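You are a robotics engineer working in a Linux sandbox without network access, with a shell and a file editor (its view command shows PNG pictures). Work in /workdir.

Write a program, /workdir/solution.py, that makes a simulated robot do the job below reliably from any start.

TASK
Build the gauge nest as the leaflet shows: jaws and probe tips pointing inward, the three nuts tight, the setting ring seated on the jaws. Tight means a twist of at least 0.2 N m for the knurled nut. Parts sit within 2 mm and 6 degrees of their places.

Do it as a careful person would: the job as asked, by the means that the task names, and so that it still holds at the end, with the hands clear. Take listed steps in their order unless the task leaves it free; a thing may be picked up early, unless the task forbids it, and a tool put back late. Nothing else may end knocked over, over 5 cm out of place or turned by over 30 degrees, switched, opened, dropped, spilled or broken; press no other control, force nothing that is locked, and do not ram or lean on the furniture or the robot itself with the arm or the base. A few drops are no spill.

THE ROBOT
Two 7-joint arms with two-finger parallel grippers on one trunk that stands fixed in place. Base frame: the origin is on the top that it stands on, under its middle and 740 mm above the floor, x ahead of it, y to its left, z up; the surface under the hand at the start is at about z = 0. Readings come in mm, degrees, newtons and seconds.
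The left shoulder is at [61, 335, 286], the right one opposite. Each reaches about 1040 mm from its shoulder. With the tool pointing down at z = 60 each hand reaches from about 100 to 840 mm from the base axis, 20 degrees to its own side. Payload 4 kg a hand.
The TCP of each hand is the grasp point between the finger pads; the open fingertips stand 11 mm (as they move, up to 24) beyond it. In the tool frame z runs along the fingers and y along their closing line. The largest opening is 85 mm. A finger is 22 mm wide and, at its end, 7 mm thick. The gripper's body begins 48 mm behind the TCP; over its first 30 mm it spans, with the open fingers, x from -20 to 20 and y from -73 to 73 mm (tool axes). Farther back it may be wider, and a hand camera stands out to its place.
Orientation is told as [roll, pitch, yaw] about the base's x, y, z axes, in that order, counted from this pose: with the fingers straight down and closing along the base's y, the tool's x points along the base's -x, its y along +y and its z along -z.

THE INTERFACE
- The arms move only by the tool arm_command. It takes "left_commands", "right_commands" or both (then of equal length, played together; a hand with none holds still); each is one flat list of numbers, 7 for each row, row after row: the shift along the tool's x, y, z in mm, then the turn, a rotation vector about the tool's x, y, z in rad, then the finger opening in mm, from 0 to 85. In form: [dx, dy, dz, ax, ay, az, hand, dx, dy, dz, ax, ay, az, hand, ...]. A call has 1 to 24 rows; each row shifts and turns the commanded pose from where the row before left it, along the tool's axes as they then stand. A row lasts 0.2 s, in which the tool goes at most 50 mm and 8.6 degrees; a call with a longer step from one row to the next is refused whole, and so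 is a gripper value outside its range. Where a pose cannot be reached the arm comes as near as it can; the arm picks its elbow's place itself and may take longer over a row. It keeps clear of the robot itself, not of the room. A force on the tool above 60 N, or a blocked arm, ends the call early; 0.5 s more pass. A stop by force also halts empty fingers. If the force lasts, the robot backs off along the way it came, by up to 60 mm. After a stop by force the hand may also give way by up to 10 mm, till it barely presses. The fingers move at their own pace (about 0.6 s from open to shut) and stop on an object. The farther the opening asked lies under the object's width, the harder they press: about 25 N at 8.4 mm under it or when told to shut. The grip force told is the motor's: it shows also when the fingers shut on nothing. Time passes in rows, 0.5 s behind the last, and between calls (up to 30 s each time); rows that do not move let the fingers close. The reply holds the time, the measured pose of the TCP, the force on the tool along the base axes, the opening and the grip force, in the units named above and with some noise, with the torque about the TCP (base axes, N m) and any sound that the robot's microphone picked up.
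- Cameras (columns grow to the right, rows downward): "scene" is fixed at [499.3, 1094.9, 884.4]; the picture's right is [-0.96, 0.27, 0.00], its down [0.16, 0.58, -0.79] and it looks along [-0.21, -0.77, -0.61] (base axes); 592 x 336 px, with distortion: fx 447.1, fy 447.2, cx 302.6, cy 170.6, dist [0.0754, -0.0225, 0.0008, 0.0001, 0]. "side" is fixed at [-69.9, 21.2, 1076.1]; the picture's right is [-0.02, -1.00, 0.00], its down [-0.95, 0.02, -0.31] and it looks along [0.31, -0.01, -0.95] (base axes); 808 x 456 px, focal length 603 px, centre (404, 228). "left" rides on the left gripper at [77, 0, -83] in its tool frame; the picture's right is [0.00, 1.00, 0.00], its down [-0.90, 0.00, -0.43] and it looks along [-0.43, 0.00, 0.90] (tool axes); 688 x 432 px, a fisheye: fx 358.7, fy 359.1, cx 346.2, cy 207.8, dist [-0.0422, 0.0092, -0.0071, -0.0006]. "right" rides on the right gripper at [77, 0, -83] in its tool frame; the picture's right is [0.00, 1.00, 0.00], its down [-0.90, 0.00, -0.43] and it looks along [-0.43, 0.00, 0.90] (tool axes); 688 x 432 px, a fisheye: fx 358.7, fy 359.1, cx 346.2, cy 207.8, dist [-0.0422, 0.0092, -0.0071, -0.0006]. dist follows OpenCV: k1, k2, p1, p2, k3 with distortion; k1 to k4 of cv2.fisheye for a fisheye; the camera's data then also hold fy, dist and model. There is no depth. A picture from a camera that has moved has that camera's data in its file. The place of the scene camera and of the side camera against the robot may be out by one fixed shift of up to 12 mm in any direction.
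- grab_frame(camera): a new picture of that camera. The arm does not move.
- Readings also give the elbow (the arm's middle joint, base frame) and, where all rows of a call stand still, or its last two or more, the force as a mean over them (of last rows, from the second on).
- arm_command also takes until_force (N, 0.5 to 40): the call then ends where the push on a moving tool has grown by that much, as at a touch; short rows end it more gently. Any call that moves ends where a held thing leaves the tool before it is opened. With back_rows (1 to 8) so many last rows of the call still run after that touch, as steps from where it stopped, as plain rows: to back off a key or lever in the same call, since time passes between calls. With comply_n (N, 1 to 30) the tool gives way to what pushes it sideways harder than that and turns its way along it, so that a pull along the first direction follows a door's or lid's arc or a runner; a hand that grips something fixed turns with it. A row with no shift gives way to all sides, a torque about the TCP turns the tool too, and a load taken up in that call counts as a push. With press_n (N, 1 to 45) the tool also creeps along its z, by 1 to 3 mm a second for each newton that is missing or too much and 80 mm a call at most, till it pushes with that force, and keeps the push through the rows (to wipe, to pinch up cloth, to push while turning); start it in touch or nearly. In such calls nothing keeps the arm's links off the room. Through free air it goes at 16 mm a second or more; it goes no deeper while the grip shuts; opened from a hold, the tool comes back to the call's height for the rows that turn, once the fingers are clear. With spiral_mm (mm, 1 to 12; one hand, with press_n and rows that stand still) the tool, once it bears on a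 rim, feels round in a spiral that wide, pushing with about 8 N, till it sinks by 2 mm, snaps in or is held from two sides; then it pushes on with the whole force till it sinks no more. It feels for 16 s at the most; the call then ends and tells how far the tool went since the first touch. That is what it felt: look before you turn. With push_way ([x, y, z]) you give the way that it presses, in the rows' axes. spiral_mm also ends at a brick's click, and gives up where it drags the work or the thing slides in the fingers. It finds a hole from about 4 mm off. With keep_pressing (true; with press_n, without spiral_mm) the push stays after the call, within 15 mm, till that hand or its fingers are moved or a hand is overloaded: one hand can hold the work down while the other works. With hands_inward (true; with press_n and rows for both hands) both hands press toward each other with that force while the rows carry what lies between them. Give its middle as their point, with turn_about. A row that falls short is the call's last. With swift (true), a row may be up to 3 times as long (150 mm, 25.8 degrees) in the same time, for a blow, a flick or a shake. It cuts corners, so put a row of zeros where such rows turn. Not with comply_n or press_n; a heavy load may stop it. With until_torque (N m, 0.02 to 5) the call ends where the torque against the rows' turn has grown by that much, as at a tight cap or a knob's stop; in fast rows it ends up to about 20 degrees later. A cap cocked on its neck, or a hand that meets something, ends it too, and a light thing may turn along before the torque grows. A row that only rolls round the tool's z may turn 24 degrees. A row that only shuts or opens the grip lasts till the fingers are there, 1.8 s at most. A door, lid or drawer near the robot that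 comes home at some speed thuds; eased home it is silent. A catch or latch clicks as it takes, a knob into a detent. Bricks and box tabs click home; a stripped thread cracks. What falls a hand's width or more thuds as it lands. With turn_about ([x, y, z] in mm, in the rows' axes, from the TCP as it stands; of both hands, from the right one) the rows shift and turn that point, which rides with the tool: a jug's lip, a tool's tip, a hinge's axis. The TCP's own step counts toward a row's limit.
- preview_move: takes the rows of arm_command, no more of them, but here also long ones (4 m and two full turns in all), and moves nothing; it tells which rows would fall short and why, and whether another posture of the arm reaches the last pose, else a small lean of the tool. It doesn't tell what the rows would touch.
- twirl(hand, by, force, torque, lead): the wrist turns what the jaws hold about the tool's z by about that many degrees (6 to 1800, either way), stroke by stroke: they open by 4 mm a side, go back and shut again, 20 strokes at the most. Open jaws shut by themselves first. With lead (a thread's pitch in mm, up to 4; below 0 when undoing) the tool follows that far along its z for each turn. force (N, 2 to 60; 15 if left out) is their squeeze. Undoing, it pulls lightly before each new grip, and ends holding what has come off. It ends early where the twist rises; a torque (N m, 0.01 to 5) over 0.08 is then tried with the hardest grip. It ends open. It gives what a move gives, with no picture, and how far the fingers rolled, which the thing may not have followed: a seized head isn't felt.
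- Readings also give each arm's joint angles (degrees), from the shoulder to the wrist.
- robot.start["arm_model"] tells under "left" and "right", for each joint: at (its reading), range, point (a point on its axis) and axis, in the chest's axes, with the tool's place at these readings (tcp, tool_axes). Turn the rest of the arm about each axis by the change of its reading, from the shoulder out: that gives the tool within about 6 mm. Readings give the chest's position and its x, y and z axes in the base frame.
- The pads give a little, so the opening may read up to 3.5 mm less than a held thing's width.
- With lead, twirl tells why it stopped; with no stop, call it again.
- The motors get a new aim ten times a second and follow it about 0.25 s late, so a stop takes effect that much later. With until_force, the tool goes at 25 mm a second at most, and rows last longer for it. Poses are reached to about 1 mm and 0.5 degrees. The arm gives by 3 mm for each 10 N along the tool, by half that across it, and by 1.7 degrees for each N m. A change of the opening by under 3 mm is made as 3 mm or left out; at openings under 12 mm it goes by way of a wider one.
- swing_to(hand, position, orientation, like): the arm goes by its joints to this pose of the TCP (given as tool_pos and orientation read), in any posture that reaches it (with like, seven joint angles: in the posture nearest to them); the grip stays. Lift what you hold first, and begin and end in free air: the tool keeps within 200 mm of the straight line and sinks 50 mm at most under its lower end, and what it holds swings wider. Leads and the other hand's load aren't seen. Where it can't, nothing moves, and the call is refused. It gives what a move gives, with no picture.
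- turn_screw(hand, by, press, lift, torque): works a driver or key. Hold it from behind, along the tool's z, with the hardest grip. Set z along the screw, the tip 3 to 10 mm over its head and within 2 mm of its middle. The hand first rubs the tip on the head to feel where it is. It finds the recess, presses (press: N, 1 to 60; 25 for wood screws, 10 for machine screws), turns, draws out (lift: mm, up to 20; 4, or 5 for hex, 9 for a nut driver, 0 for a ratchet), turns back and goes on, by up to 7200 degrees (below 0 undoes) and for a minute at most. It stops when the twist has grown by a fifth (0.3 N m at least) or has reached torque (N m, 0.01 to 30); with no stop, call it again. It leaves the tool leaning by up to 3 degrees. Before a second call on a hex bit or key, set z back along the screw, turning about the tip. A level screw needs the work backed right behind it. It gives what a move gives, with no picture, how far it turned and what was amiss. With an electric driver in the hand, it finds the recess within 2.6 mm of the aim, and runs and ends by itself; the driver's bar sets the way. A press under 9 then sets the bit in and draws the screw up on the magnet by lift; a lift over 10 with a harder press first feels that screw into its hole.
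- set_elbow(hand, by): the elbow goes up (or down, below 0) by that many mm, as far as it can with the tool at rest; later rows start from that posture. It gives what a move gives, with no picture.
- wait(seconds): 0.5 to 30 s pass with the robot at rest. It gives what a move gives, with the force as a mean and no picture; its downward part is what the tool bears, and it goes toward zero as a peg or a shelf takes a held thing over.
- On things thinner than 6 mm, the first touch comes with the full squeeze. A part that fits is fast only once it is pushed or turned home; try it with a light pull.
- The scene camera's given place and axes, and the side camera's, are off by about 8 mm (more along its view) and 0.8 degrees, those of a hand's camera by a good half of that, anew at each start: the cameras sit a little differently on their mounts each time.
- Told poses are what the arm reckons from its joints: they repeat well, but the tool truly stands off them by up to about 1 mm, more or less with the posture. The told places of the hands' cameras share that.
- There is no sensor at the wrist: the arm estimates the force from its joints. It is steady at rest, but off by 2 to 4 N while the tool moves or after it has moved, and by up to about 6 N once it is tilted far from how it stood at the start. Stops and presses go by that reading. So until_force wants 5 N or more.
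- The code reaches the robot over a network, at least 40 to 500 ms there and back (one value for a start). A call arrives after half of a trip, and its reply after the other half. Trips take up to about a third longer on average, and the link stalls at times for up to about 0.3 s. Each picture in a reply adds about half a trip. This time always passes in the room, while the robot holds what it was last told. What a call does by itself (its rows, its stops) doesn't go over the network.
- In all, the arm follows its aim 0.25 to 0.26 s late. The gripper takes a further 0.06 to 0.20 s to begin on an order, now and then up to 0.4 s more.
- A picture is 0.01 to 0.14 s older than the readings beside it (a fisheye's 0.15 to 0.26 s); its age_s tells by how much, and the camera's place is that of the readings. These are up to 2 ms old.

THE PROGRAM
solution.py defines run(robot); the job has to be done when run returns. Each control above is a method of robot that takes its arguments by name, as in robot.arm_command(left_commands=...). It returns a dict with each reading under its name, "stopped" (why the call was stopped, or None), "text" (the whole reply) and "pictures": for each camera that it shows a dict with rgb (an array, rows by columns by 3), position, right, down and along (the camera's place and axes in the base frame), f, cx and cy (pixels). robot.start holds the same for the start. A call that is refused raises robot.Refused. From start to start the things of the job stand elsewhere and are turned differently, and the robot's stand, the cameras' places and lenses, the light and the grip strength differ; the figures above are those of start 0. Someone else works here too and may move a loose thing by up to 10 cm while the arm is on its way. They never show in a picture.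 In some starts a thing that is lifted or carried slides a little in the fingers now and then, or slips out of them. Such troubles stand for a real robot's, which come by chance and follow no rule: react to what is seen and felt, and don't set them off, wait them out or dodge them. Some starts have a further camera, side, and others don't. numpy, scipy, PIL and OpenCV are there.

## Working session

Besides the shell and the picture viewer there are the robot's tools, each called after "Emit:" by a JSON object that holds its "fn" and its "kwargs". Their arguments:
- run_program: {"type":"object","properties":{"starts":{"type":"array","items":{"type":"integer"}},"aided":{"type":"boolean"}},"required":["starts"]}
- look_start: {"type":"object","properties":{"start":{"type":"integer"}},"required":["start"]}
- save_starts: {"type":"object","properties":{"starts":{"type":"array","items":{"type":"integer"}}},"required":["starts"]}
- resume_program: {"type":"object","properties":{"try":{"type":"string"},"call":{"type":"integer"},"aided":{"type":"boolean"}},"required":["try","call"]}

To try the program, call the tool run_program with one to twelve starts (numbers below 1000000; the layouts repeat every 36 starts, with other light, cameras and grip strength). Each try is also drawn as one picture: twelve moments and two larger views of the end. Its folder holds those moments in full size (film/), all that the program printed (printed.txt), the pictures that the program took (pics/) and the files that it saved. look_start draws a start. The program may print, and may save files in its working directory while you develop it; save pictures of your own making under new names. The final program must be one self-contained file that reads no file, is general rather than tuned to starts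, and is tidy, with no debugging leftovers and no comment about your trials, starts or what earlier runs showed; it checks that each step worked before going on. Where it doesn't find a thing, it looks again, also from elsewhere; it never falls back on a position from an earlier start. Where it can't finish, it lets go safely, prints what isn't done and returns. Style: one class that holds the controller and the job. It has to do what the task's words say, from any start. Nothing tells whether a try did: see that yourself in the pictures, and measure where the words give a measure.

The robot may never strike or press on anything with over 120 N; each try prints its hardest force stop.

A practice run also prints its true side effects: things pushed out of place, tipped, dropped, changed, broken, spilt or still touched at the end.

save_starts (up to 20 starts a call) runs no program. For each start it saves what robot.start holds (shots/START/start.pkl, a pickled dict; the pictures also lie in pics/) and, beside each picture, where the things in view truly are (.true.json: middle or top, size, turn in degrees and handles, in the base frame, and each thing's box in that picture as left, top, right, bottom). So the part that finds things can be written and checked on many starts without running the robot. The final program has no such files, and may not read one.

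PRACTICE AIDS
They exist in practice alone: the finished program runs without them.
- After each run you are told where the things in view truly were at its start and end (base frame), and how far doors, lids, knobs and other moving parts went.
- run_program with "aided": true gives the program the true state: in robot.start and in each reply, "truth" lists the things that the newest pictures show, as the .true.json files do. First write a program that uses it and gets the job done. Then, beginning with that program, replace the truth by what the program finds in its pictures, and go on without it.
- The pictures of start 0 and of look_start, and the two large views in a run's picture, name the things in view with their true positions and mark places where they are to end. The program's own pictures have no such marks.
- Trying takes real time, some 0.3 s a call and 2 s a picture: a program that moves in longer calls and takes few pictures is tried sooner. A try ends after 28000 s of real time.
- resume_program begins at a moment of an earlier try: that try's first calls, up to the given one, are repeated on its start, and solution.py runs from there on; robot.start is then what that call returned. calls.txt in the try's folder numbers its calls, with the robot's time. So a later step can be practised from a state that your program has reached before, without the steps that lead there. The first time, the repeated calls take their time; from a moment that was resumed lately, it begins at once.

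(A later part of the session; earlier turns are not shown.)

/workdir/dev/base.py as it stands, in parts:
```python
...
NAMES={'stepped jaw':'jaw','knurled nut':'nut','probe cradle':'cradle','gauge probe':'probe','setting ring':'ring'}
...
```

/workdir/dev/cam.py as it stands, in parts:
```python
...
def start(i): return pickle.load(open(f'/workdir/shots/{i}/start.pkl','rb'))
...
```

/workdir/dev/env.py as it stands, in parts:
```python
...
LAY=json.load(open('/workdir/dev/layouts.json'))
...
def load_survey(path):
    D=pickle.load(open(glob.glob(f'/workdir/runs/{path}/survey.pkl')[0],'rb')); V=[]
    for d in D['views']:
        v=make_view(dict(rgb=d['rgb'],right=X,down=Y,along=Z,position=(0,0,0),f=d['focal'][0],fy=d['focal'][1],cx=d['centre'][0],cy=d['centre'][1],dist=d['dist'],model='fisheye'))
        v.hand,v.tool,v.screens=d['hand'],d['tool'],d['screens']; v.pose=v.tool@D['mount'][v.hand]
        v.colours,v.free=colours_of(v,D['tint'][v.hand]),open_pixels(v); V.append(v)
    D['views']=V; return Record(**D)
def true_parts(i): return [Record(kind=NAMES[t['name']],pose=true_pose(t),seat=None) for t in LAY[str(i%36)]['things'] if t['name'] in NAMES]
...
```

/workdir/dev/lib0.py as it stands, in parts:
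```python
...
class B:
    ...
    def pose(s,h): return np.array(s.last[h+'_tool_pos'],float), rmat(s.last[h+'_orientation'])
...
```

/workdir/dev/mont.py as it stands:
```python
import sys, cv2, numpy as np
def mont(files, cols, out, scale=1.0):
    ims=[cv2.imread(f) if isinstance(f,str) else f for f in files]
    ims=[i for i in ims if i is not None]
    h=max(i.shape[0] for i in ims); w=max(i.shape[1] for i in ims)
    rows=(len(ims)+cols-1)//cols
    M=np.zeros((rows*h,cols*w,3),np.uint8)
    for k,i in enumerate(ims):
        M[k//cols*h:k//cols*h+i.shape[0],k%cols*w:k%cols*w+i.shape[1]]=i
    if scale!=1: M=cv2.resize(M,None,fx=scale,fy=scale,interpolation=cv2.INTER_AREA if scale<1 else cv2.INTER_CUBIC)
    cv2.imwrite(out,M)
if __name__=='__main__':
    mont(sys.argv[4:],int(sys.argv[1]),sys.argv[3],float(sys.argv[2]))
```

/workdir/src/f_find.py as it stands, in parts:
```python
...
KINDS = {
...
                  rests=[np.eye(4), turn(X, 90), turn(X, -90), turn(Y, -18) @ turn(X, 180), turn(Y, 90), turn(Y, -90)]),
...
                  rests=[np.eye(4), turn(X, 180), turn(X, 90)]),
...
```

```bash
cd /workdir && cat src/f_find.py src/g_motion.py
```

```text
# ---------------------------------------------------------------- colours

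def chroma_of(view):
    """For each pixel: how green and how blue it is, whatever its brightness."""
    light = np.log(cv2.GaussianBlur(view.image, (0, 0), 0.8) + 4)
    return light @ np.array([[-0.7, 1.0, -0.3], [-1.0, 0.0, 1.0]], np.float32).T


def bench_tint(view):
    """The bench's chroma in this camera: that of the greenest large surface in a wide view."""
    chroma = chroma_of(view)[(view.image.mean(2) > 25) & ~view.clipped]
    counts, greens, blues = np.histogram2d(*chroma.T, bins=120, range=((-0.3, 0.3), (-0.8, 0.8)))
    counts = cv2.GaussianBlur(counts, (0, 0), 1.5)
    peaks = np.argwhere((counts == cv2.dilate(counts, np.ones((7, 7)))) & (counts > 0.08 * counts.max()))
    green, blue = peaks[peaks[:, 0].argmax()]
    return np.array([greens[green:green + 2].mean(), blues[blue:blue + 2].mean()], np.float32)


def colours_of(view, tint):
    """For each pixel, from 0 to 1: how much it looks like the bench and like each of the parts' colours."""
    green, blue = cv2.split(chroma_of(view) - tint)
    bench = ramp(green, -0.055, -0.03) * ramp(green, 0.09, 0.06) * ramp(np.abs(blue), 0.16, 0.1)
    return {'bench': bench * ramp(view.image.mean(2), 8, 16) * ~view.clipped,
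            'brass': ramp(blue, -0.35, -0.7) * ramp(green, -0.6, -0.4) * ramp(green, 0.3, 0.15),
            'blue': ramp(blue, 0.25, 0.6),
            'green': ramp(green, 0.08, 0.2) * ramp(blue, 0.15, 0.0),
            'grey': ramp(green, -0.03, -0.055) * ramp(np.abs(blue + 0.04), 0.3, 0.2)}


def open_pixels(view):
    """Which pixels the gripper and the robot's own body leave free."""
    height, width = view.clipped.shape
    px = np.dstack(np.meshgrid(np.arange(1.5, width, 4), np.arange(1.5, height, 4)))
    points = on_level(view, px, 0.0).reshape(-1, 3)
    free = in_picture(view, px, 1) & ~hidden(points, view.pose[:3, 3], view.screens).reshape(px.shape[:2])
    return cv2.resize(free.astype(np.float32), (width, height), interpolation=cv2.INTER_LINEAR)


def seen_on_map(view):
    """Which cells of the map the view shows well, and which it shows to be bare bench."""
    px, rays = project(view, MAP_POINTS), view.pose[:3, 3] - MAP_POINTS
    ranges = np.linalg.norm(rays, axis=-1)
    shown = in_picture(view, px) & (sample(view.free, px) > 0.9) & (rays[..., 2] > 0.55 * ranges)
    bench = cv2.morphologyEx(view.colours['bench'], cv2.MORPH_OPEN, np.ones((5, 5)))
    return shown & (ranges < 580) & (rays[..., 2] > 0.68 * ranges), shown & (sample(bench, px) > 0.5)


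def round_kernel(inner, outer, cell):
    reach = int(outer / cell)
    radius = cell * np.hypot(*np.mgrid[-reach:reach + 1, -reach:reach + 1])
    inside = (radius >= inner) & (radius <= outer)
    return (inside / inside.sum()).astype(np.float32)


def find_plate(seen, bare):
    """The middle of the large disc with bare bench around it, or None."""
    disc = cv2.filter2D((seen & ~bare).astype(np.float32), -1, round_kernel(0, PLATE_RADIUS - 6, CELL))
    rim = cv2.filter2D(bare.astype(np.float32), -1, round_kernel(PLATE_RADIUS + 4, PLATE_RADIUS + 30, CELL))
    best = np.unravel_index((disc + rim).argmax(), MAP_SIZE)
    return MAP_POINTS[best] if disc[best] > 0.8 and rim[best] > 0.55 else None


# ---------------------------------------------------------------- finding parts

# For each kind: its colour, the place on it that this colour marks, the radii between which the colour
# shows and those between which it does not, its axis if it is round, and the ways it can lie.
KINDS = {
    'jaw': Record(count=3, fair=0.75, colour='grey', mark=(0, 0, 9), inner=(0, 11), outer=(33, 43), axis=None,
                  rests=[np.eye(4), turn(X, 90), turn(X, -90), turn(Y, -18) @ turn(X, 180), turn(Y, 90), turn(Y, -90)]),
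    'nut': Record(count=3, fair=0.7, colour='brass', mark=(0, 0, 7), inner=(0, 11), outer=(21, 29), axis=Z,
                  rests=[np.eye(4), turn(X, 180), turn(X, 90)]),
    'cradle': Record(count=3, fair=0.72, colour='blue', mark=(0, 0, 14), inner=(0, 14), outer=(42, 52), axis=None,
                     rests=[np.eye(4), turn(X, 90), turn(X, 180), turn(Y, 90)]),
    'probe': Record(count=3, fair=0.5, colour='green', mark=(-31, 0, 0), inner=(0, 4), outer=(11, 16), axis=X,
                    rests=[np.eye(4)]),
    'ring': Record(count=1, fair=0.55, colour='grey', mark=(0, 0, 13), inner=(31, 41), outer=(54, 64), axis=Z,
                   rests=[np.eye(4)])}


def lowest(kind, pose):
    return carry(pose, np.vstack(SHAPES[kind].corners))[:, 2].min()


def middle_of(kind, pose):
    corners = np.vstack(SHAPES[kind].corners)
    return carry(pose, (corners.min(0) + corners.max(0)) / 2)


def off_plate(plate, points):
    """Distance from the plate's rim; below zero on the plate."""
    return np.linalg.norm(points[..., :2] - plate[:2, 3], axis=-1) - PLATE_RADIUS


def marks_in(view, kind, plate, region):
    """Pixels where a patch of this kind's colour and size stands out, the clearest first."""
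    near = np.abs(MAP_POINTS[..., :2] - view.pose[:2, 3]).max(-1) < 1.3 * view.pose[2, 3]
    window = np.ix_(near.any(1), near.any(0))
    points, traits = MAP_POINTS[window], KINDS[kind]
    px = project(view, points)
    shown = in_picture(view, px) * sample(view.free, px)
    colour = sample(view.colours[traits.colour], px)
    if traits.colour == 'grey':
        light = np.clip(40 * np.log(sample(view.image, px).mean(-1) + 4), 0, 255).astype(np.uint8)
        unlike = ramp(np.abs(light - cv2.medianBlur(light, 35).astype(np.float32)), 4, 14)
        colour *= np.where(off_plate(plate, on_level(view, px, PLATE_TOP)) < 2, unlike, 1)

    def mean_between(radii):
        kernel = round_kernel(*radii, CELL)
        return cv2.filter2D(colour * shown, -1, kernel) / np.maximum(cv2.filter2D(shown, -1, kernel), 0.6)
    contrast = cv2.GaussianBlur(mean_between(traits.inner) - mean_between(traits.outer), (0, 0), 1.0)
    peaks = (contrast == cv2.dilate(contrast, square(30))) & (contrast > 0.3) & (shown > 0.9) & region[window]
    return px[peaks][np.argsort(-contrast[peaks])]


def edge_maps(view):
    """For eight directions: how near each pixel lies to an image edge across that direction."""
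    if not hasattr(view, 'edges'):
        gx, gy = (cv2.Sobel(view.image, -1, *order, scale=0.125) for order in ((1, 0), (0, 1)))
        gain = 80 / (12 + cv2.blur(view.image.mean(2), (5, 5)))
        slopes = [gain * np.linalg.norm(gx * float(np.cos(a)) + gy * float(np.sin(a)), axis=2)
                  for a in np.arange(8) * np.pi / 8]
        slack = np.ones((max(int(2.2 * view.focal[0] / view.pose[2, 3]) | 1, 1),) * 2)
        view.edges = np.array([cv2.blur(cv2.dilate(ramp(slopes[k] - 0.7 * slopes[k - 4], 1.5, 9), slack), (3, 3))
                               for k in range(8)], np.float16)
    return view.edges


def inner_points(shape):
    return np.vstack([c.mean(0) + 0.6 * (c[::max(len(c) // 8, 1)] - c.mean(0)) for c in shape.corners])


def guesses_at(view, kind, px, level, rests):
    """Poses of a part that lies at this level with its mark near this pixel, each with a rough score."""
    shape, traits, maps, found = SHAPES[kind], KINDS[kind], edge_maps(view), []
    limit = np.array(maps.shape[:0:-1]) - 1
    scale = view.focal[0] / np.linalg.norm(on_level(view, px, level) - view.pose[:3, 3])
    steps = np.unique(np.round(np.linspace(-1, 1, 21) * scale * (4 if kind == 'probe' else 13)).astype(int))
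    slides, inner = np.array(list(itertools.product(steps, steps))), inner_points(shape)
    for rest in rests:
        upright = traits.axis is not None and abs(carry(rest, traits.axis)[2]) > 0.9
        for yaw in [0] if upright else range(0, 360, 6 if kind == 'probe' else 10):
            pose = shift(z=level - lowest(kind, rest)) @ turn(Z, yaw) @ rest
            mark = carry(pose, traits.mark)
            edges = seen_edges(view, shape, shift(*on_level(view, px, mark[2]) - mark) @ pose)
            if edges.share < 0.5:
                continue
            bins = np.round(np.arctan2(*edges.normals.T[::-1]) * 8 / np.pi).astype(int) % 8
            at = np.clip(np.round(edges.px).astype(int)[:, None] + slides, 0, limit)
            scores = maps[bins[:, None], at[..., 1], at[..., 0]].mean(0, np.float32)
            body = project(view, carry(pose, inner) + on_level(view, px, mark[2]) - mark)
            scores *= 1 - sample(view.colours['bench'], body[:, None] + slides).mean(0)
            found.append((scores.max(), shift(*on_level(view, px + slides[scores.argmax()], mark[2]) - mark) @ pose))
    return sorted(found, key=lambda guess: -guess[0])


def silhouette(view, shape, pose):
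    mask = np.zeros(view.clipped.shape, np.uint8)
    for corners in shape.corners:
        px = np.clip(project(view, carry(pose, corners)), -2000, 2000)
        cv2.fillConvexPoly(mask, cv2.convexHull(np.round(16 * px).astype(np.int32)), 1, shift=4)
    return mask


def outline_score(view, kind, pose, plate):
    """How well a part's colour fills its silhouette, with the bench or the plate all around it."""
    body = silhouette(view, SHAPES[kind], pose)
    band = np.ones((2 * max(round(2.5 * view.focal[0] / distance(view.pose, pose)), 2) + 1,) * 2)
    near = cv2.dilate(body, band)
    around = (cv2.dilate(near, band) > near) & (view.free > 0.5)
    inside = (cv2.erode(body, np.ones((3, 3))) > 0) & (view.free > 0.5)
    if not inside.any() or not around.any():
        return 0.0
    colour = 1 - view.colours['bench'] if kind == 'probe' else view.colours[KINDS[kind].colour]
    ground = np.maximum(view.colours['bench'], silhouette(view, PLATE_RIM, plate))
    return float(ramp(np.maximum(colour, view.clipped)[inside].mean(), 0.4, 0.85) * ramp(ground[around].mean(), 0.45, 0.8))


def fit_part(views, kind, pose, plate, flat=True, reaches=(4, 3, 2, 2)):
    """Refines a part's pose, on its level or in all ways; gives it with a score, which is 1 for a fair match."""
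    middle, shape = middle_of(kind, pose), SHAPES[kind]

    def placed(x):
        six = [x[0], x[1], 0, 0, 0, x[2]] if flat else x
        return shift(*middle) @ nudge(six) @ shift(*-middle) @ pose
    spread = (4, 4, 8) if flat else (4, 4, 4, 10, 10, 10)
    x, support = fit_edges(lambda x: [(view, shape, placed(x)) for view in views], spread, reaches)
    outline = np.mean([outline_score(view, kind, placed(x), plate) for view in views])
    shown = max(seen_edges(view, shape, placed(x)).share for view in views)
    return placed(x), float(support * outline * ramp(shown, 0.3, 0.9)) / KINDS[kind].fair


def parts_in(view, kind, plate, region, fallen=False):
    """What looks like parts of this kind in a region of the map."""
    found, rests = [], KINDS[kind].rests[:None if fallen else 1]
    for px in marks_in(view, kind, plate, region)[:10]:
        off = off_plate(plate, on_level(view, px, PLATE_TOP))
        levels = [0.0] * int(off > -15) + [PLATE_TOP] * int(off < 15)
        fits = [fit_part([view], kind, pose, plate) for level in levels
                for score, pose in guesses_at(view, kind, px, level, rests)[:6 if fallen else 3]
                if score > 0.25 and outline_score(view, kind, pose, plate) > 0]
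        if fits:
            pose, score = max(fits, key=lambda fit: fit[1])
            found.append(Record(kind=kind, pose=pose, score=score, seat=None))
    return found


# ---------------------------------------------------------------- the controller and the job

class Setback(Exception):
    """A step did not work; the job may try it again."""


class NestBuilder:
    def __init__(self, robot):
        self.robot, self.reading = robot, robot.start
        chest = np.array(robot.start['chest position'])
        self.aim = {hand: self.tool(hand) for hand in HANDS}
        self.opening = {hand: 85.0 for hand in HANDS}
        self.arms = {hand: make_arm(robot.start['arm_model'][hand], chest, self.aim[hand]) for hand in HANDS}
        self.shoulders = np.array([self.arms[hand].shoulder for hand in HANDS])
        self.pillars = [TRUNK_BAR, TRUNK_FOOT] + [
            solid_of(np.vstack([circle(top * [1, 1, k], Z, 52, np.arange(8) / 8)[0] for k in (0, 1.2)]))
            for top in self.shoulders]
        self.mount, self.tint, self.calibrated = {}, {}, set()
        self.plate, self.parts, self.held, self.views = None, [], None, []
        for hand in HANDS:
            view = make_view(robot.start['pictures'][hand])
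            self.mount[hand], self.tint[hand] = inverse(self.aim[hand]) @ view.pose, bench_tint(view)
            self.views.append(self.study(hand, view))
        self.redraw_map()

    # ---- readings

    def tool(self, hand):
        pose = shift(*self.reading[hand + '_tool_pos'])
        pose[:3, :3] = Rotation.from_euler('xyz', self.reading[hand + '_orientation'], degrees=True).as_matrix()
        return pose @ DOWN

    def joints(self, hand):
        return np.array(self.reading[hand + '_joint angles'])

    def width(self, hand):
        return self.reading[hand + '_grip_width']

    # ---- moving

    def send(self, hand, rows, **options):
        numbers = [float(number) for row in rows for number in row]
        self.reading = self.robot.arm_command(**{hand + '_commands': numbers}, **options)
        return self.reading['stopped']

    def move(self, hand, goal, step=20.0, **options):
        """Moves the tool along a straight line; gives the reason if it was stopped on the way."""
        start = self.aim[hand]
        line, spin = goal[:3, 3] - start[:3, 3], rotation_between(start, goal)
        count = int(np.ceil(max(np.linalg.norm(line) / step, np.linalg.norm(spin) / 6, 1)))
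        rows = [[*((start @ turn(spin, k / count))[:3, :3].T @ line / count), *np.radians(spin / count),
                 self.opening[hand]] for k in range(count)]
        for first in range(0, count, 24):
            stopped = self.send(hand, rows[first:first + 24], **options)
            if stopped:
                self.aim[hand] = self.tool(hand)
                return stopped
        self.aim[hand] = goal if distance(goal, self.tool(hand)) < 4 else self.tool(hand)
        return None

    def grip(self, hand, opening):
        self.opening[hand] = float(np.clip(opening, 0, 85))
        self.send(hand, [[0] * 6 + [self.opening[hand]]])

    def swing(self, hand, joints, goal):
        angles = Rotation.from_matrix((goal @ DOWN)[:3, :3]).as_euler('xyz', degrees=True)
        try:
            self.reading = self.robot.swing_to(hand=hand, position=goal[:3, 3].tolist(), orientation=angles.tolist(),
                                               like=joints.tolist())
        except self.robot.Refused as refusal:
            raise Setback(f'the {hand} arm could not swing: {refusal}')
        arrived = not self.reading['stopped'] and distance(goal, self.tool(hand)) < 4
        self.aim[hand] = goal if arrived else self.tool(hand)
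        if not arrived:
            raise Setback(f'the {hand} arm was stopped on its way: {self.reading["stopped"]}')

    def clearance(self, hand, joints, fingers=True):
        """For rows of joint angles: how far the arm stays from the room, the other arm and itself."""
        arm, other = self.arms[hand], HANDS[hand == 'left']
        load = self.held.radius if fingers and self.held else 0
        centres, radii, count = body_balls(arm, joints, self.opening[hand] if fingers else None, load)
        gaps = np.minimum(off_relief(self.relief, centres), off_trunk(centres))
        others, sizes, _ = body_balls(self.arms[other], self.joints(other), self.opening[other])
        gaps = np.minimum(gaps, (np.linalg.norm(centres[:, :, None] - others[0], axis=-1) - sizes).min(-1) - 20)
        for owner, near in ((other, slice(None)), (hand, slice(count + 5))):
            top = self.arms[owner].shoulder
            gaps[:, near] = np.minimum(gaps[:, near], off_segment(centres[:, near], top * [1, 1, 0], top) - 58)
        own = np.linalg.norm(centres[:, :count, None] - centres[:, None, -5:], axis=-1) - radii[-5:]
        gaps[:, :count] = np.minimum(gaps[:, :count], own.min(-1))
        return (gaps - radii).min(1)

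    def sweep_is_clear(self, hand, a, b, margin):
        joints = a + np.linspace(0, 1, 3 + int(np.abs(b - a).max() / 2.5))[:, None] * (b - a)
        path = tool_at(self.arms[hand], joints)[:, :3, 3]
        if off_segment(path, path[0], path[-1] + 1e-3).max() > 150 or path[:, 2].min() < path[[0, -1], 2].min() - 30:
            return False
        gaps = self.clearance(hand, joints)
        return gaps.min() >= min(margin, gaps[0] - 2, gaps[-1] - 2)

    def route(self, hand, goal, margin=22.0):
        """Postures that lead to the goal posture by clear swings, or None."""
        arm, start = self.arms[hand], self.joints(hand)
        if self.sweep_is_clear(hand, start, goal, margin):
            return [goal]
        shares, lifts, pulls = box_corners(np.linspace(0, 1, 5), (0, 40, 100, 200, 320), (0, 0.3, -0.3)).T
        seeds = start + shares[:, None] * (goal - start)
        tools = tool_at(arm, seeds)
        tools[:, 2, 3] = np.interp(shares, (0, 1), tools[[0, -1], 2, 3]) + lifts
        tools[:, :2, 3] += pulls[:, None] * (arm.shoulder[:2] - tools[:, :2, 3])
        vias, reached = settle(arm, seeds, tools, 8)
        vias = vias[reached & (joint_room(arm, vias) > 3)]
        nodes = np.vstack([start, vias[self.clearance(hand, vias) >= margin], goal])
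        costs = 25 + np.linalg.norm((nodes[:, None] - nodes) * [1, 1, 1, 1, 0.5, 0.5, 0.2], axis=-1)
        queue, done = [(0.0, 0.0, (0,))], set()
        while queue:
            _, cost, way = heapq.heappop(queue)
            here = way[-1]
            if here in done or (here and not self.sweep_is_clear(hand, nodes[way[-2]], nodes[here], margin)):
                continue
            if here == len(nodes) - 1:
                return list(nodes[list(way[1:])])
            done.add(here)
            for there in set(range(len(nodes))) - done:
                spent = cost + costs[here, there]
                heapq.heappush(queue, (spent + costs[there, -1] * (there < len(nodes) - 1), spent, way + (there,)))
        return None

    def travel(self, hand, joints, goal):
        way = self.route(hand, joints)
        if way is None:
            raise Setback(f'no clear way for the {hand} arm')
        for via in way[:-1]:
            self.swing(hand, via, tool_at(self.arms[hand], via)[0])
        self.swing(hand, joints, goal)

    def posture(self, hand, goal, margin=12.0):
        """The handiest clear posture for a tool pose and its cost, or None."""
        joints, swivels = postures(self.arms[hand], goal)
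        if not len(joints):
            return None
        gaps = self.clearance(hand, joints)
        costs = (np.abs(swivels) + np.maximum(45 - gaps, 0) + np.maximum(25 - joint_room(self.arms[hand], joints), 0)
                 + 0.1 * np.abs(joints - self.joints(hand)).sum(1) + 1e6 * (gaps < margin))
        return (joints[costs.argmin()], costs.min()) if costs.min() < 1e6 else None

    def park(self, hand):
        """Takes an arm as far out to its own side as the room allows."""
        base, side = self.arms[hand].shoulder, 1 if hand == 'left' else -1
        for pan in range(80, -1, -10):
            goal = shift(*base[:2], 340) @ turn(Z, side * pan) @ shift(290) @ DOWN
            if distance(goal, self.tool(hand)) < 5:
                return
            found = self.posture(hand, goal, 22)
            if found and self.route(hand, found[0]):
                return self.travel(hand, found[0], goal)
        raise Setback(f'no place to park the {hand} arm')

    # ---- looking

    def study(self, hand, view):
        view.hand, view.tool = hand, self.tool(hand)
        view.pose = view.tool @ self.mount[hand]
        view.screens = moved_solids(view.tool, finger_screens(self.width(hand))) + self.pillars
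        view.colours, view.free = colours_of(view, self.tint[hand]), open_pixels(view)
        return view

    def look(self, hand):
        self.send(hand, [[0] * 6 + [self.opening[hand]]])
        return self.study(hand, make_view(self.robot.grab_frame(camera=hand)['pictures'][hand]))

    def inspect(self, hand, point, reach, unlike=(), aside=0.0):
        """Goes to look at a point, if it can from another side than the given views; None if it cannot go."""
        options = []
        for yaw, pitch, share in itertools.product(range(0, 360, 30), (0, 17, -15), (1.0, 0.8)):
            tool = turn(Z, yaw) @ turn(Y, pitch) @ DOWN
            tool[:3, 3] = point - carry(tool @ self.mount[hand], share * reach * unit(np.array([aside, -0.15, 1])))
            if hidden(point[None] + 5 * Z, (tool @ self.mount[hand])[:3, 3], self.pillars)[0]:
                continue
            found = self.posture(hand, tool, 25)
            if found:
                alike = sum(max(0, 100 - angle_between(view.tool, tool)) for view in unlike)
                options.append((found[1] + 0.5 * abs(pitch) + 100 * (1 - share) + 2 * alike, found[0], tool))
        for _, joints, tool in sorted(options, key=lambda option: option[0])[:5]:
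            if self.route(hand, joints):
                self.travel(hand, joints, tool)
                view = self.look(hand)
                self.chart(view)
                return view
        return None

    # ---- the map

    def chart(self, view):
        seen, bare = seen_on_map(view)
        self.seen |= seen
        self.bare |= bare
        self.update_relief()

    def redraw_map(self):
        """Draws the map anew from the kept views, with the cameras as they are known now."""
        self.seen, self.bare = np.zeros(MAP_SIZE, bool), np.zeros(MAP_SIZE, bool)
        for view in self.views:
            view.pose = view.tool @ self.mount[view.hand]
            seen, bare = seen_on_map(view)
            self.seen |= seen
            self.bare |= bare
        self.update_relief()

    def update_relief(self, without=None):
        known = np.zeros(MAP_SIZE, np.int16)
        if self.plate is not None:
            paint(known, PLATE, self.plate)
        self.extent = bench_extent(self.bare, self.shoulders)
        heights = unknown_heights(self.bare | (cv2.dilate(known, square(24)) > 0), self.extent)
        for part in self.parts:
            if part is not without:
                paint(known, SHAPES[part.kind], part.pose)
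        self.relief = relief_of(np.maximum(heights, known))

    def survey(self, hand):
        """Looks at all of the bench that the hand can reach and that has not been seen well."""
        points, tried = MAP_POINTS[::10, ::10], np.zeros(MAP_SIZE, bool)[::10, ::10]
        within = np.linalg.norm(points[..., :2] - self.arms[hand].shoulder[:2], axis=-1) < 830
        within &= ~np.any([off_solid(points + 5 * Z, pillar) < 10 for pillar in self.pillars], axis=0)
        for _ in range(16):
            near_bench = cv2.dilate(self.bare.astype(np.uint8), square(100))[::10, ::10] > 0
            wanted = within & near_bench & (points[..., 0] > 0) & ~self.seen[::10, ::10] & ~tried
            crowd = cv2.GaussianBlur(wanted.astype(np.float32), (0, 0), 5) * wanted
            if crowd.max() < 0.06:
                return
            point = points[np.unravel_index(crowd.argmax(), crowd.shape)]
            tried |= np.linalg.norm(points - point, axis=-1) < 70
            view = self.inspect(hand, point, 430)
            if view:
                self.views.append(view)
            if not self.calibrated and (middle := find_plate(self.seen, self.bare)) is not None:
                self.plate = shift(*middle)
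                self.update_relief()
                self.calibrate(hand)

    def calibrate(self, hand):
        """Finds the camera's true place on the hand, and the first time the plate's pose, from three sides."""
        views = []
        for reach, aside in ((350, 0.4), (260, 0.0), (350, -0.4)):
            views += filter(None, [self.inspect(hand, self.plate[:3, 3], reach, views, aside)])
        if not any(angle_between(a.tool, b.tool) > 70 for a, b in itertools.combinations(views, 2)):
            return

        def fit(shape, mount, pose, reaches):
            def unpack(x):
                return mount @ nudge(x[:6]), shift(*x[6:8]) @ pose @ turn(Z, x[8])

            def scene(x):
                camera, place = unpack(x)
                for view in views:
                    view.pose = view.tool @ camera
                return [(view, shape, place) for view in views]
            x, support = fit_edges(scene, (5, 5, 10, 0.8, 0.8, 0.8, 15, 15, 3), reaches)
            scene(x)
            return *unpack(x), support

        mount, plate, _ = fit(PLATE_RIM, self.mount[hand], self.plate, (22, 16, 12, 8, 5, 3))
        if not self.calibrated:
            plate = max((plate @ turn(Z, yaw) for yaw in np.arange(0, 360, 1.5)),
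                        key=lambda pose: sum(edge_support(view, PLATE, pose) for view in views[:2]))
        mount, plate, support = fit(PLATE, mount, plate, (5, 4, 3, 2, 2))
        if support > 0.6:
            self.mount[hand], self.plate = mount, self.plate if self.calibrated else plate
            self.calibrated.add(hand)
            self.views += views
            self.redraw_map()
```

```bash
cd /workdir && cat dev/base.py dev/h1.py dev/h2.py dev/env.py dev/build.py dev/t9.py; ls runs shots | head -80
```

```text
import json, pickle, time
np.set_printoptions(suppress=True, precision=2, linewidth=200)
NAMES={'stepped jaw':'jaw','knurled nut':'nut','probe cradle':'cradle','gauge probe':'probe','setting ring':'ring'}
def layout_of(robot):
    D=json.load(open('/workdir/dev/layouts.json'))
    key=np.array(robot.start['right_tool_pos']+robot.start['left_tool_pos'])
    k=min(D,key=lambda k:np.abs(np.array(D[k]['key'])-key).sum())
    log('layout',k,np.abs(np.array(D[k]['key'])-key).sum())
    return D[k]
def true_pose(t):
    k=NAMES[t['name']]
    P=shift(*t['centre'][:2],7.0 if k=='probe' else 0)@turn(Z,t['yaw']+(180 if k in('jaw','probe') else 0))
    return P@shift(1.2) if k=='probe' else P
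def dev_heights(L):
    px,py=L['plate']; H=np.zeros(MAP_SIZE,np.int16); x,y=MAP_POINTS[...,0],MAP_POINTS[...,1]
    for cx,cy,half in ((px+265,py-100,290),(px+249,py+488,215)):
        T=[t for t in L['things'] if t['name']=='leaflet' and abs(t['centre'][1]-cy)<150]
        if T: cx,cy,half=*T[0]['centre'][:2],215
        m=(np.abs(y-cy)<half)&(x>cx-110); H[m]=np.maximum(H[m],np.clip(2*(x[m]-cx+110),0,275))
    H[np.hypot(x-px-55,y-py-316)<45]=70
    H[(np.abs(x-px+45)<62)&(np.abs(y-py+394)<27)]=23
    H[(y<py-660)|(x>px+400)]=2000
    return H
def keep(name,view,**more):
    v=dict(vars(view)); v['image']=np.clip(255*(view.image/255)**(1/1.4),0,255).round().astype(np.uint8) if 'rgb' not in v else None; v.update(more)
    pickle.dump(v,open(f'v_{name}.pkl','wb'))
_make_view=make_view
def make_view(p):
    v=_make_view(p); v.rgb=np.array(p['rgb']); return v
def log(*a):
    with open('log.txt','a') as f: print(*a,file=f)
class Test(NestBuilder):
    def show(self,hand,label):
        r=self.reading; T=self.tool(hand)
        print(label,'t',r['time'],'pos',T[:3,3],'err',T[:3,3]-self.aim[hand][:3,3],rotation_between(self.aim[hand],T),'F',r[hand+'_contact_force'],'M',r[hand+'_wrist_torque'],'w',self.width(hand),r[hand+'_gripper_force'],r['stopped'])
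    def go(self,hand,goal):
        p=self.posture(hand,goal)
        t=self.reading['time']; q0=self.joints(hand); self.travel(hand,p[0],goal)
        print('go dq',np.abs(p[0]-q0).max().round(),'dt',round(self.reading['time']-t,1),'jerr',self.joints(hand)-p[0],'err',self.tool(hand)[:3,3]-goal[:3,3],rotation_between(goal,self.tool(hand)))
    def sighting(self,hand,point,reach,yaw,pitch=0):
        tool=turn(Z,yaw)@turn(Y,pitch)@DOWN
        cam=tool@self.mount[hand]
        return shift(*(point-carry(cam,reach*unit(np.array([0,-0.15,1])))))@tool
    def locate(self,views,kind,pose,reaches=(8,5,3,2,2)):
        placed=lambda x: shift(x[0],x[1])@pose@turn(Z,x[2])
        x,s=fit_edges(lambda x:[(v,SHAPES[kind],placed(x)) for v in views],(5,5,10),reaches)
        print('locate',kind,x,round(s,2)); return placed(x)
    def pick(self,hand,kind,pose,width,tip,dx=0,flip=None,force=12):
        def grasp_at(pose,flip): return pose@shift(dx,0,tip+tip_reach(width))@turn(Z,flip)@DOWN
        self.grip(hand,min(width+20,85))
        if flip is None: flip=min((0,180),key=lambda f:(self.posture(hand,shift(z=70)@grasp_at(pose,f)) or (0,1e9))[1])
        self.go(hand,shift(z=70)@grasp_at(pose,flip))
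        v=self.look(hand); pose=self.locate([v],kind,pose)
        self.move(hand,grasp_at(pose,flip)); self.show(hand,'down')
        v=self.look(hand); keep(kind+'_pre',v); pose=self.locate([v],kind,pose,(4,3,2,2))
        self.grip(hand,width-force); self.show(hand,'grip')
        self.held=Record(radius=30,kind=kind,pose=inverse(self.tool(hand))@pose)
        self.move(hand,shift(z=80)@self.aim[hand]); self.show(hand,'lift')
    def measure(self,hand,name):
        v=self.look(hand); keep(name,v); h=self.held
        inh=lambda x: nudge([x[0],x[1],x[2],0,x[3],x[4]])@h.pose
        x,s=fit_edges(lambda x:[(v,SHAPES[h.kind],v.tool@inh(x))],(2,0.5,0.7,2,1),(6,4,3,2,2))
        h.pose=inh(x); print('held',x,round(s,2),h.pose[:3,3])
        v.screens=v.screens+moved_solids(v.tool@h.pose,SHAPES[h.kind].solids)
        for p in self.parts: v.screens+=moved_solids(p.pose,SHAPES[p.kind].solids)
        pl=lambda x: self.plate@nudge(x)
        x,s=fit_edges(lambda x:[(v,PLATE,pl(x))],(1,1,0.4,0.15,0.15,0.4),(4,3,2,2))
        print('plate',x,round(s,2)); return pl(x)
    def steer(self,hand,goal,**o):
        T=self.tool(hand); return self.move(hand,self.aim[hand]@inverse(T)@goal,**o)
    def put(self,hand,seat,above,name,flip=0):
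        h=self.held; goal=self.plate@seat@turn(Z,flip)@inverse(h.pose)
        self.go(hand,shift(z=above+50)@goal); self.move(hand,shift(z=above+6)@goal)
        plate=self.measure(hand,name); goal=plate@seat@turn(Z,flip)@inverse(h.pose)
        for dz in (4,2):
            self.steer(hand,shift(z=above+dz)@goal); T=self.tool(hand); print(' steer',T[:3,3]-goal[:3,3],rotation_between(goal,T))
        self.move(hand,shift(z=-above-2-3)@self.aim[hand],step=4,until_force=8); self.show(hand,'in'); print(' rel goal',self.tool(hand)[:3,3]-goal[:3,3]); print(self.reading['text'][:60])
        return goal
    def release(self,hand,seat,w):
        self.grip(hand,w); self.parts.append(Record(kind=self.held.kind,pose=self.plate@seat)); k=self.held.kind; self.held=None
        self.move(hand,shift(z=60)@self.aim[hand]); v=self.look(hand); keep(k+'_after',v); self.locate([v],k,self.plate@seat,(4,3,2,2))
def run(robot):
    b=Test(robot); L=layout_of(robot); H=dev_heights(L); b.plate=shift(*L['plate']); paint(H,PLATE,b.plate)
    things=[Record(kind=NAMES[t['name']],pose=true_pose(t)) for t in L['things'] if t['name'] in NAMES]
    for p in things: paint(H,SHAPES[p.kind],p.pose)
    b.relief=relief_of(H); h='right'
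    b.go('left',shift(130,620,340)@turn(Z,75)@DOWN)
    V=[]
    for yaw,reach in ((0,330),(-90,260),(180,300)):
        b.go(h,b.sighting(h,b.plate[:3,3],reach,yaw)); V.append(b.look(h))
    def scene(x):
        return [(Record(**{**vars(v),'pose':v.pose@nudge(x[:6])}),PLATE,shift(x[6],x[7])@b.plate@turn(Z,x[8])) for v in V]
    x,s=fit_edges(scene,(6,6,12,1,1,1,10,10,3),(12,10,7,5,3,2,2)); print('calib',x,s)
    b.mount[h]=b.mount[h]@nudge(x[:6]); b.plate=shift(x[6],x[7])@b.plate@turn(Z,x[8])
    near=lambda k,x,y:min((p for p in things if p.kind==k),key=lambda p:np.hypot(p.pose[0,3]-x,p.pose[1,3]-y)).pose
    def job(kind,P,width,tip,dx,above,k):
        for attempt in range(4):
            try:
                if kind=='nut': P=shift(*P[:3,3])@turn(Z,65)
                b.pick(h,kind,P,width,tip,dx); seat=seats_of(kind)[k]; b.put(h,seat,above,kind+'_in'); return seat
            except Setback as e:
                print('SETBACK',e); b.held=None; b.grip(h,50); b.move(h,shift(z=60)@b.aim[h])
                T=[t for t in robot.grab_frame(camera=h)['truth'] if NAMES.get(t['name'])==kind]; print(T)
                t=min(T,key=lambda t:np.linalg.norm(t['centre'][:2]-b.aim[h][:2,3])); P=shift(z=t['foot_top_z'][0])@true_pose(t)
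    b.release(h,job('jaw',near('jaw',192,165),22,2.5,-2,23,2),36)
    b.release(h,job('cradle',near('cradle',431,-290),24,2,0,9,2),38)
    b.release(h,job('probe',near('probe',301,-191),14,-5,0,16,2),28)
    job('nut',near('nut',275,3),26,5,0,9,2)
    for by in (360,360):
        b.reading=robot.twirl(hand=h,by=by,lead=1.0,torque=0.35); b.aim[h]=b.tool(h); print(b.reading['text'][-400:]); b.show(h,'twirl'); print(b.joints(h),[k for k in b.reading if not k.startswith(('left','right_'))])
class Test(NestBuilder):
    n=0
    def study(self,hand,view):
        v=super().study(hand,view); Test.n+=1
        return v
    def inspect(self,hand,point,reach,unlike=()):
        t=time.process_time(); v=super().inspect(hand,point,reach,unlike)
        log('inspect',hand,point,reach,'->',v.tool[:3,3] if v else None,self.joints(hand),'t',self.reading['time'],'cpu',round(time.process_time()-t,1),'ext',self.extent); return v
    def swing(self,hand,joints,goal):
        super().swing(hand,joints,goal)
        if 'leant' in self.reading['text']: print(self.reading['text'][-300:])
    def dump(self):
        pickle.dump(dict(views=[dict(rgb=v.rgb,hand=v.hand,tool=v.tool,focal=v.focal,centre=v.centre,dist=v.dist,screens=v.screens) for v in self.views],mount=self.mount,tint=self.tint,plate=self.plate,calibrated=self.calibrated),open('survey.pkl','wb'))
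        cv2.imwrite('map.png',np.vstack([np.clip(self.relief[...,0],0,255).astype(np.uint8)[::-1,::-1],(self.seen*100+self.bare*150).astype(np.uint8)[::-1,::-1]]))
def run(robot):
    b=Test(robot); L=layout_of(robot)
    try:
        for h in HANDS:
            if b.aim[h][2,3]<330: b.move(h,shift(z=330-b.aim[h][2,3])@b.aim[h])
        b.park('left'); b.survey('right')
        print('PLATE',b.plate[:3,3],heading(b.plate),L['plate'])
        if L['plate'][1]>0:
            b.park('right'); b.calibrate('left'); b.survey('left')
        print('calibrated',b.calibrated)
    finally: b.dump()
import sys,glob,pickle,json,time,os
for f in sorted(glob.glob('/workdir/src/*.py')): exec(compile(open(f).read(),f,'exec'))
exec(open('/workdir/dev/base.py').read())
sys.path.insert(0,'/workdir/dev')
from mont import mont
from cam import start,truth
LAY=json.load(open('/workdir/dev/layouts.json'))
def tool_of(r,h):
    T=shift(*r[h+'_tool_pos']); T[:3,:3]=Rotation.from_euler('xyz',r[h+'_orientation'],degrees=True).as_matrix(); return T@DOWN
def bgr(v): return np.ascontiguousarray(v.rgb[...,::-1])
def load_survey(path):
    D=pickle.load(open(glob.glob(f'/workdir/runs/{path}/survey.pkl')[0],'rb')); V=[]
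    for d in D['views']:
        v=make_view(dict(rgb=d['rgb'],right=X,down=Y,along=Z,position=(0,0,0),f=d['focal'][0],fy=d['focal'][1],cx=d['centre'][0],cy=d['centre'][1],dist=d['dist'],model='fisheye'))
        v.hand,v.tool,v.screens=d['hand'],d['tool'],d['screens']; v.pose=v.tool@D['mount'][v.hand]
        v.colours,v.free=colours_of(v,D['tint'][v.hand]),open_pixels(v); V.append(v)
    D['views']=V; return Record(**D)
def true_parts(i): return [Record(kind=NAMES[t['name']],pose=true_pose(t),seat=None) for t in LAY[str(i%36)]['things'] if t['name'] in NAMES]
def draw(v,shape,pose,size=110,px=220,label=''):
    e=seen_edges(v,shape,pose); c=np.round(project(v,pose[:3,3])) if not len(e.px) else np.round((e.px.min(0)+e.px.max(0))/2); s=px/size
    M=np.array([[s,0,-(c[0]-size/2)*s],[0,s,-(c[1]-size/2)*s]])
    im=cv2.warpAffine(bgr(v),M,(px,px),flags=cv2.INTER_CUBIC)
    for p in e.px@M[:,:2].T+M[:,2]: cv2.circle(im,(int(p[0]*16),int(p[1]*16)),10,(0,0,255),-1,cv2.LINE_AA,4)
    cv2.putText(im,label,(2,12),0,.42,(0,255,255)); return im
import sys,glob
src=''.join(open(f).read() for f in sorted(glob.glob('/workdir/src/*.py')))
for extra in sys.argv[1:]: src+='\n\n'+open('/workdir/dev/'+extra+'.py').read()
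compile(src,'solution.py','exec')
open('/workdir/solution.py','w').write(src)
print(len(src.splitlines()),'lines')
exec(open('/workdir/dev/env.py').read())
ims=[]
for run,i in (('011_start13',13),('011_start25',25),('011_start21',21)):
    S=load_survey(run); T=true_parts(i); t=time.time(); R={k:([],[]) for k in KINDS}; best={}
    bare=np.zeros(MAP_SIZE,bool)
    for v in S.views: bare|=seen_on_map(v)[1]
    region=(cv2.morphologyEx(bare.astype(np.uint8),cv2.MORPH_CLOSE,square(100))>0)|(off_plate(S.plate,MAP_POINTS)<0)
    for v in S.views:
        if v.hand not in S.calibrated: continue
        for k in KINDS:
            for p in parts_in(v,k,S.plate,region):
                d,n=min((distance(p.pose,q.pose),n) for n,q in enumerate(T) if q.kind==k)
                R[k][d>8].append(round(float(p.score),2))
                if d<=8: best[n]=max(best.get(n,0),p.score)
                elif p.score>0.55: ims.append(draw(v,SHAPES[k],p.pose,label=f'{i} {k} {p.score:.2f} d{d:.0f}'))
    print(run,len(S.views),'views',round(time.time()-t),'s; best',' '.join('%s %.2f'%(T[n].kind[:2],best.get(n,0)) for n in range(13)))
    for k in KINDS: print('  ',k,'true',np.percentile(R[k][0],[0,10,50]),'false',sorted(R[k][1])[::-1][:8],len(R[k][1]))
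print(len(ims)); mont(ims[:35],7,'v/m.png')
runs:
003_start0
004_start0
005_start0
006_start0
007_start0
008_start0
009_start0
010_start1
010_start4
011_start13
011_start19
011_start2
011_start21
011_start25
011_start7

shots:
0
1
10
11
12
13
14
15
16
17
18
19
2
20
21
22
23
24
25
26
27
28
29
3
30
31
32
33
34
35
4
5
6
7
8
9
```

View /workdir/start0/pics/000_side.png

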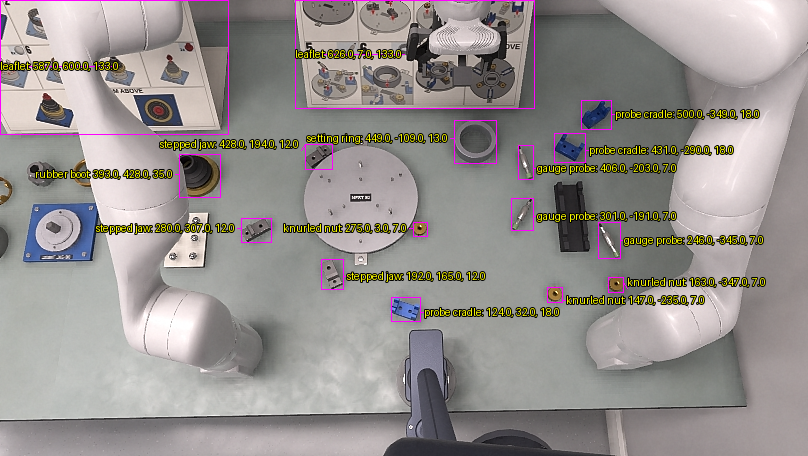

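```bash
cd /workdir && cat > dev/q.py <<'E'
exec(open('/workdir/dev/env.py').read())
L=LAY['0']
for t in L['things']:
    if t['name'] not in NAMES: print({k:v for k,v in t.items() if k in('name','centre','size')})
print(start(0)['arm_model']['right']['range'])
for k in KINDS:
    P=np.array([p.pose[:2,3]-LAY[str(i)]['plate'][:2] for i in range(36) for p in true_parts(i) if p.kind==k]); print(k,P.min(0),P.max(0))
S=load_survey('011_start13'); print(len(S.views))
E
python3 dev/q.py; cat runs/008_start0/calls.txt | tail -12 | cut -c1-220; ls runs/011_start13
```

```text
{'name': 'leaflet', 'centre': [587.0, 600.0, 133.0], 'size': [420.0, 193.0, 265.0]}
{'name': 'leaflet', 'centre': [626.0, 7.0, 133.0], 'size': [420.0, 193.0, 265.0]}
{'name': 'rubber boot', 'centre': [393.0, 428.0, 35.0], 'size': [88.0, 86.0, 69.0]}
[[-175.0, 175.0], [-126.0, 126.0], [-175.0, 175.0], [2.0, 145.0], [-175.0, 175.0], [-117.0, 117.0], [-175.0, 175.0]]
jaw [-257.2 -165.6] [265.8 239.4]
nut [-312.2 -601.6] [ 215.8 -100.6]
cradle [-268.2 -581.6] [262.8  82.4]
probe [-263.33 -604.45] [180.6  -41.74]
ring [-245.2 -572.6] [204.8 -99.6]
18
111 179.2 s grab_frame
112 179.2 s grab_frame
113 180.3 s wait
114 182.9 s wait
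115 183.6 s arm_command
116 184.4 s arm_command
117 256.2 s twirl
118 256.3 s grab_frame
119 269.1 s twirl
120 269.1 s grab_frame
121 282.2 s twirl
122 282.2 s grab_frame
calls.txt
film
film.png
log.txt
map.png
pics
printed.txt
solution.py
survey.pkl
```

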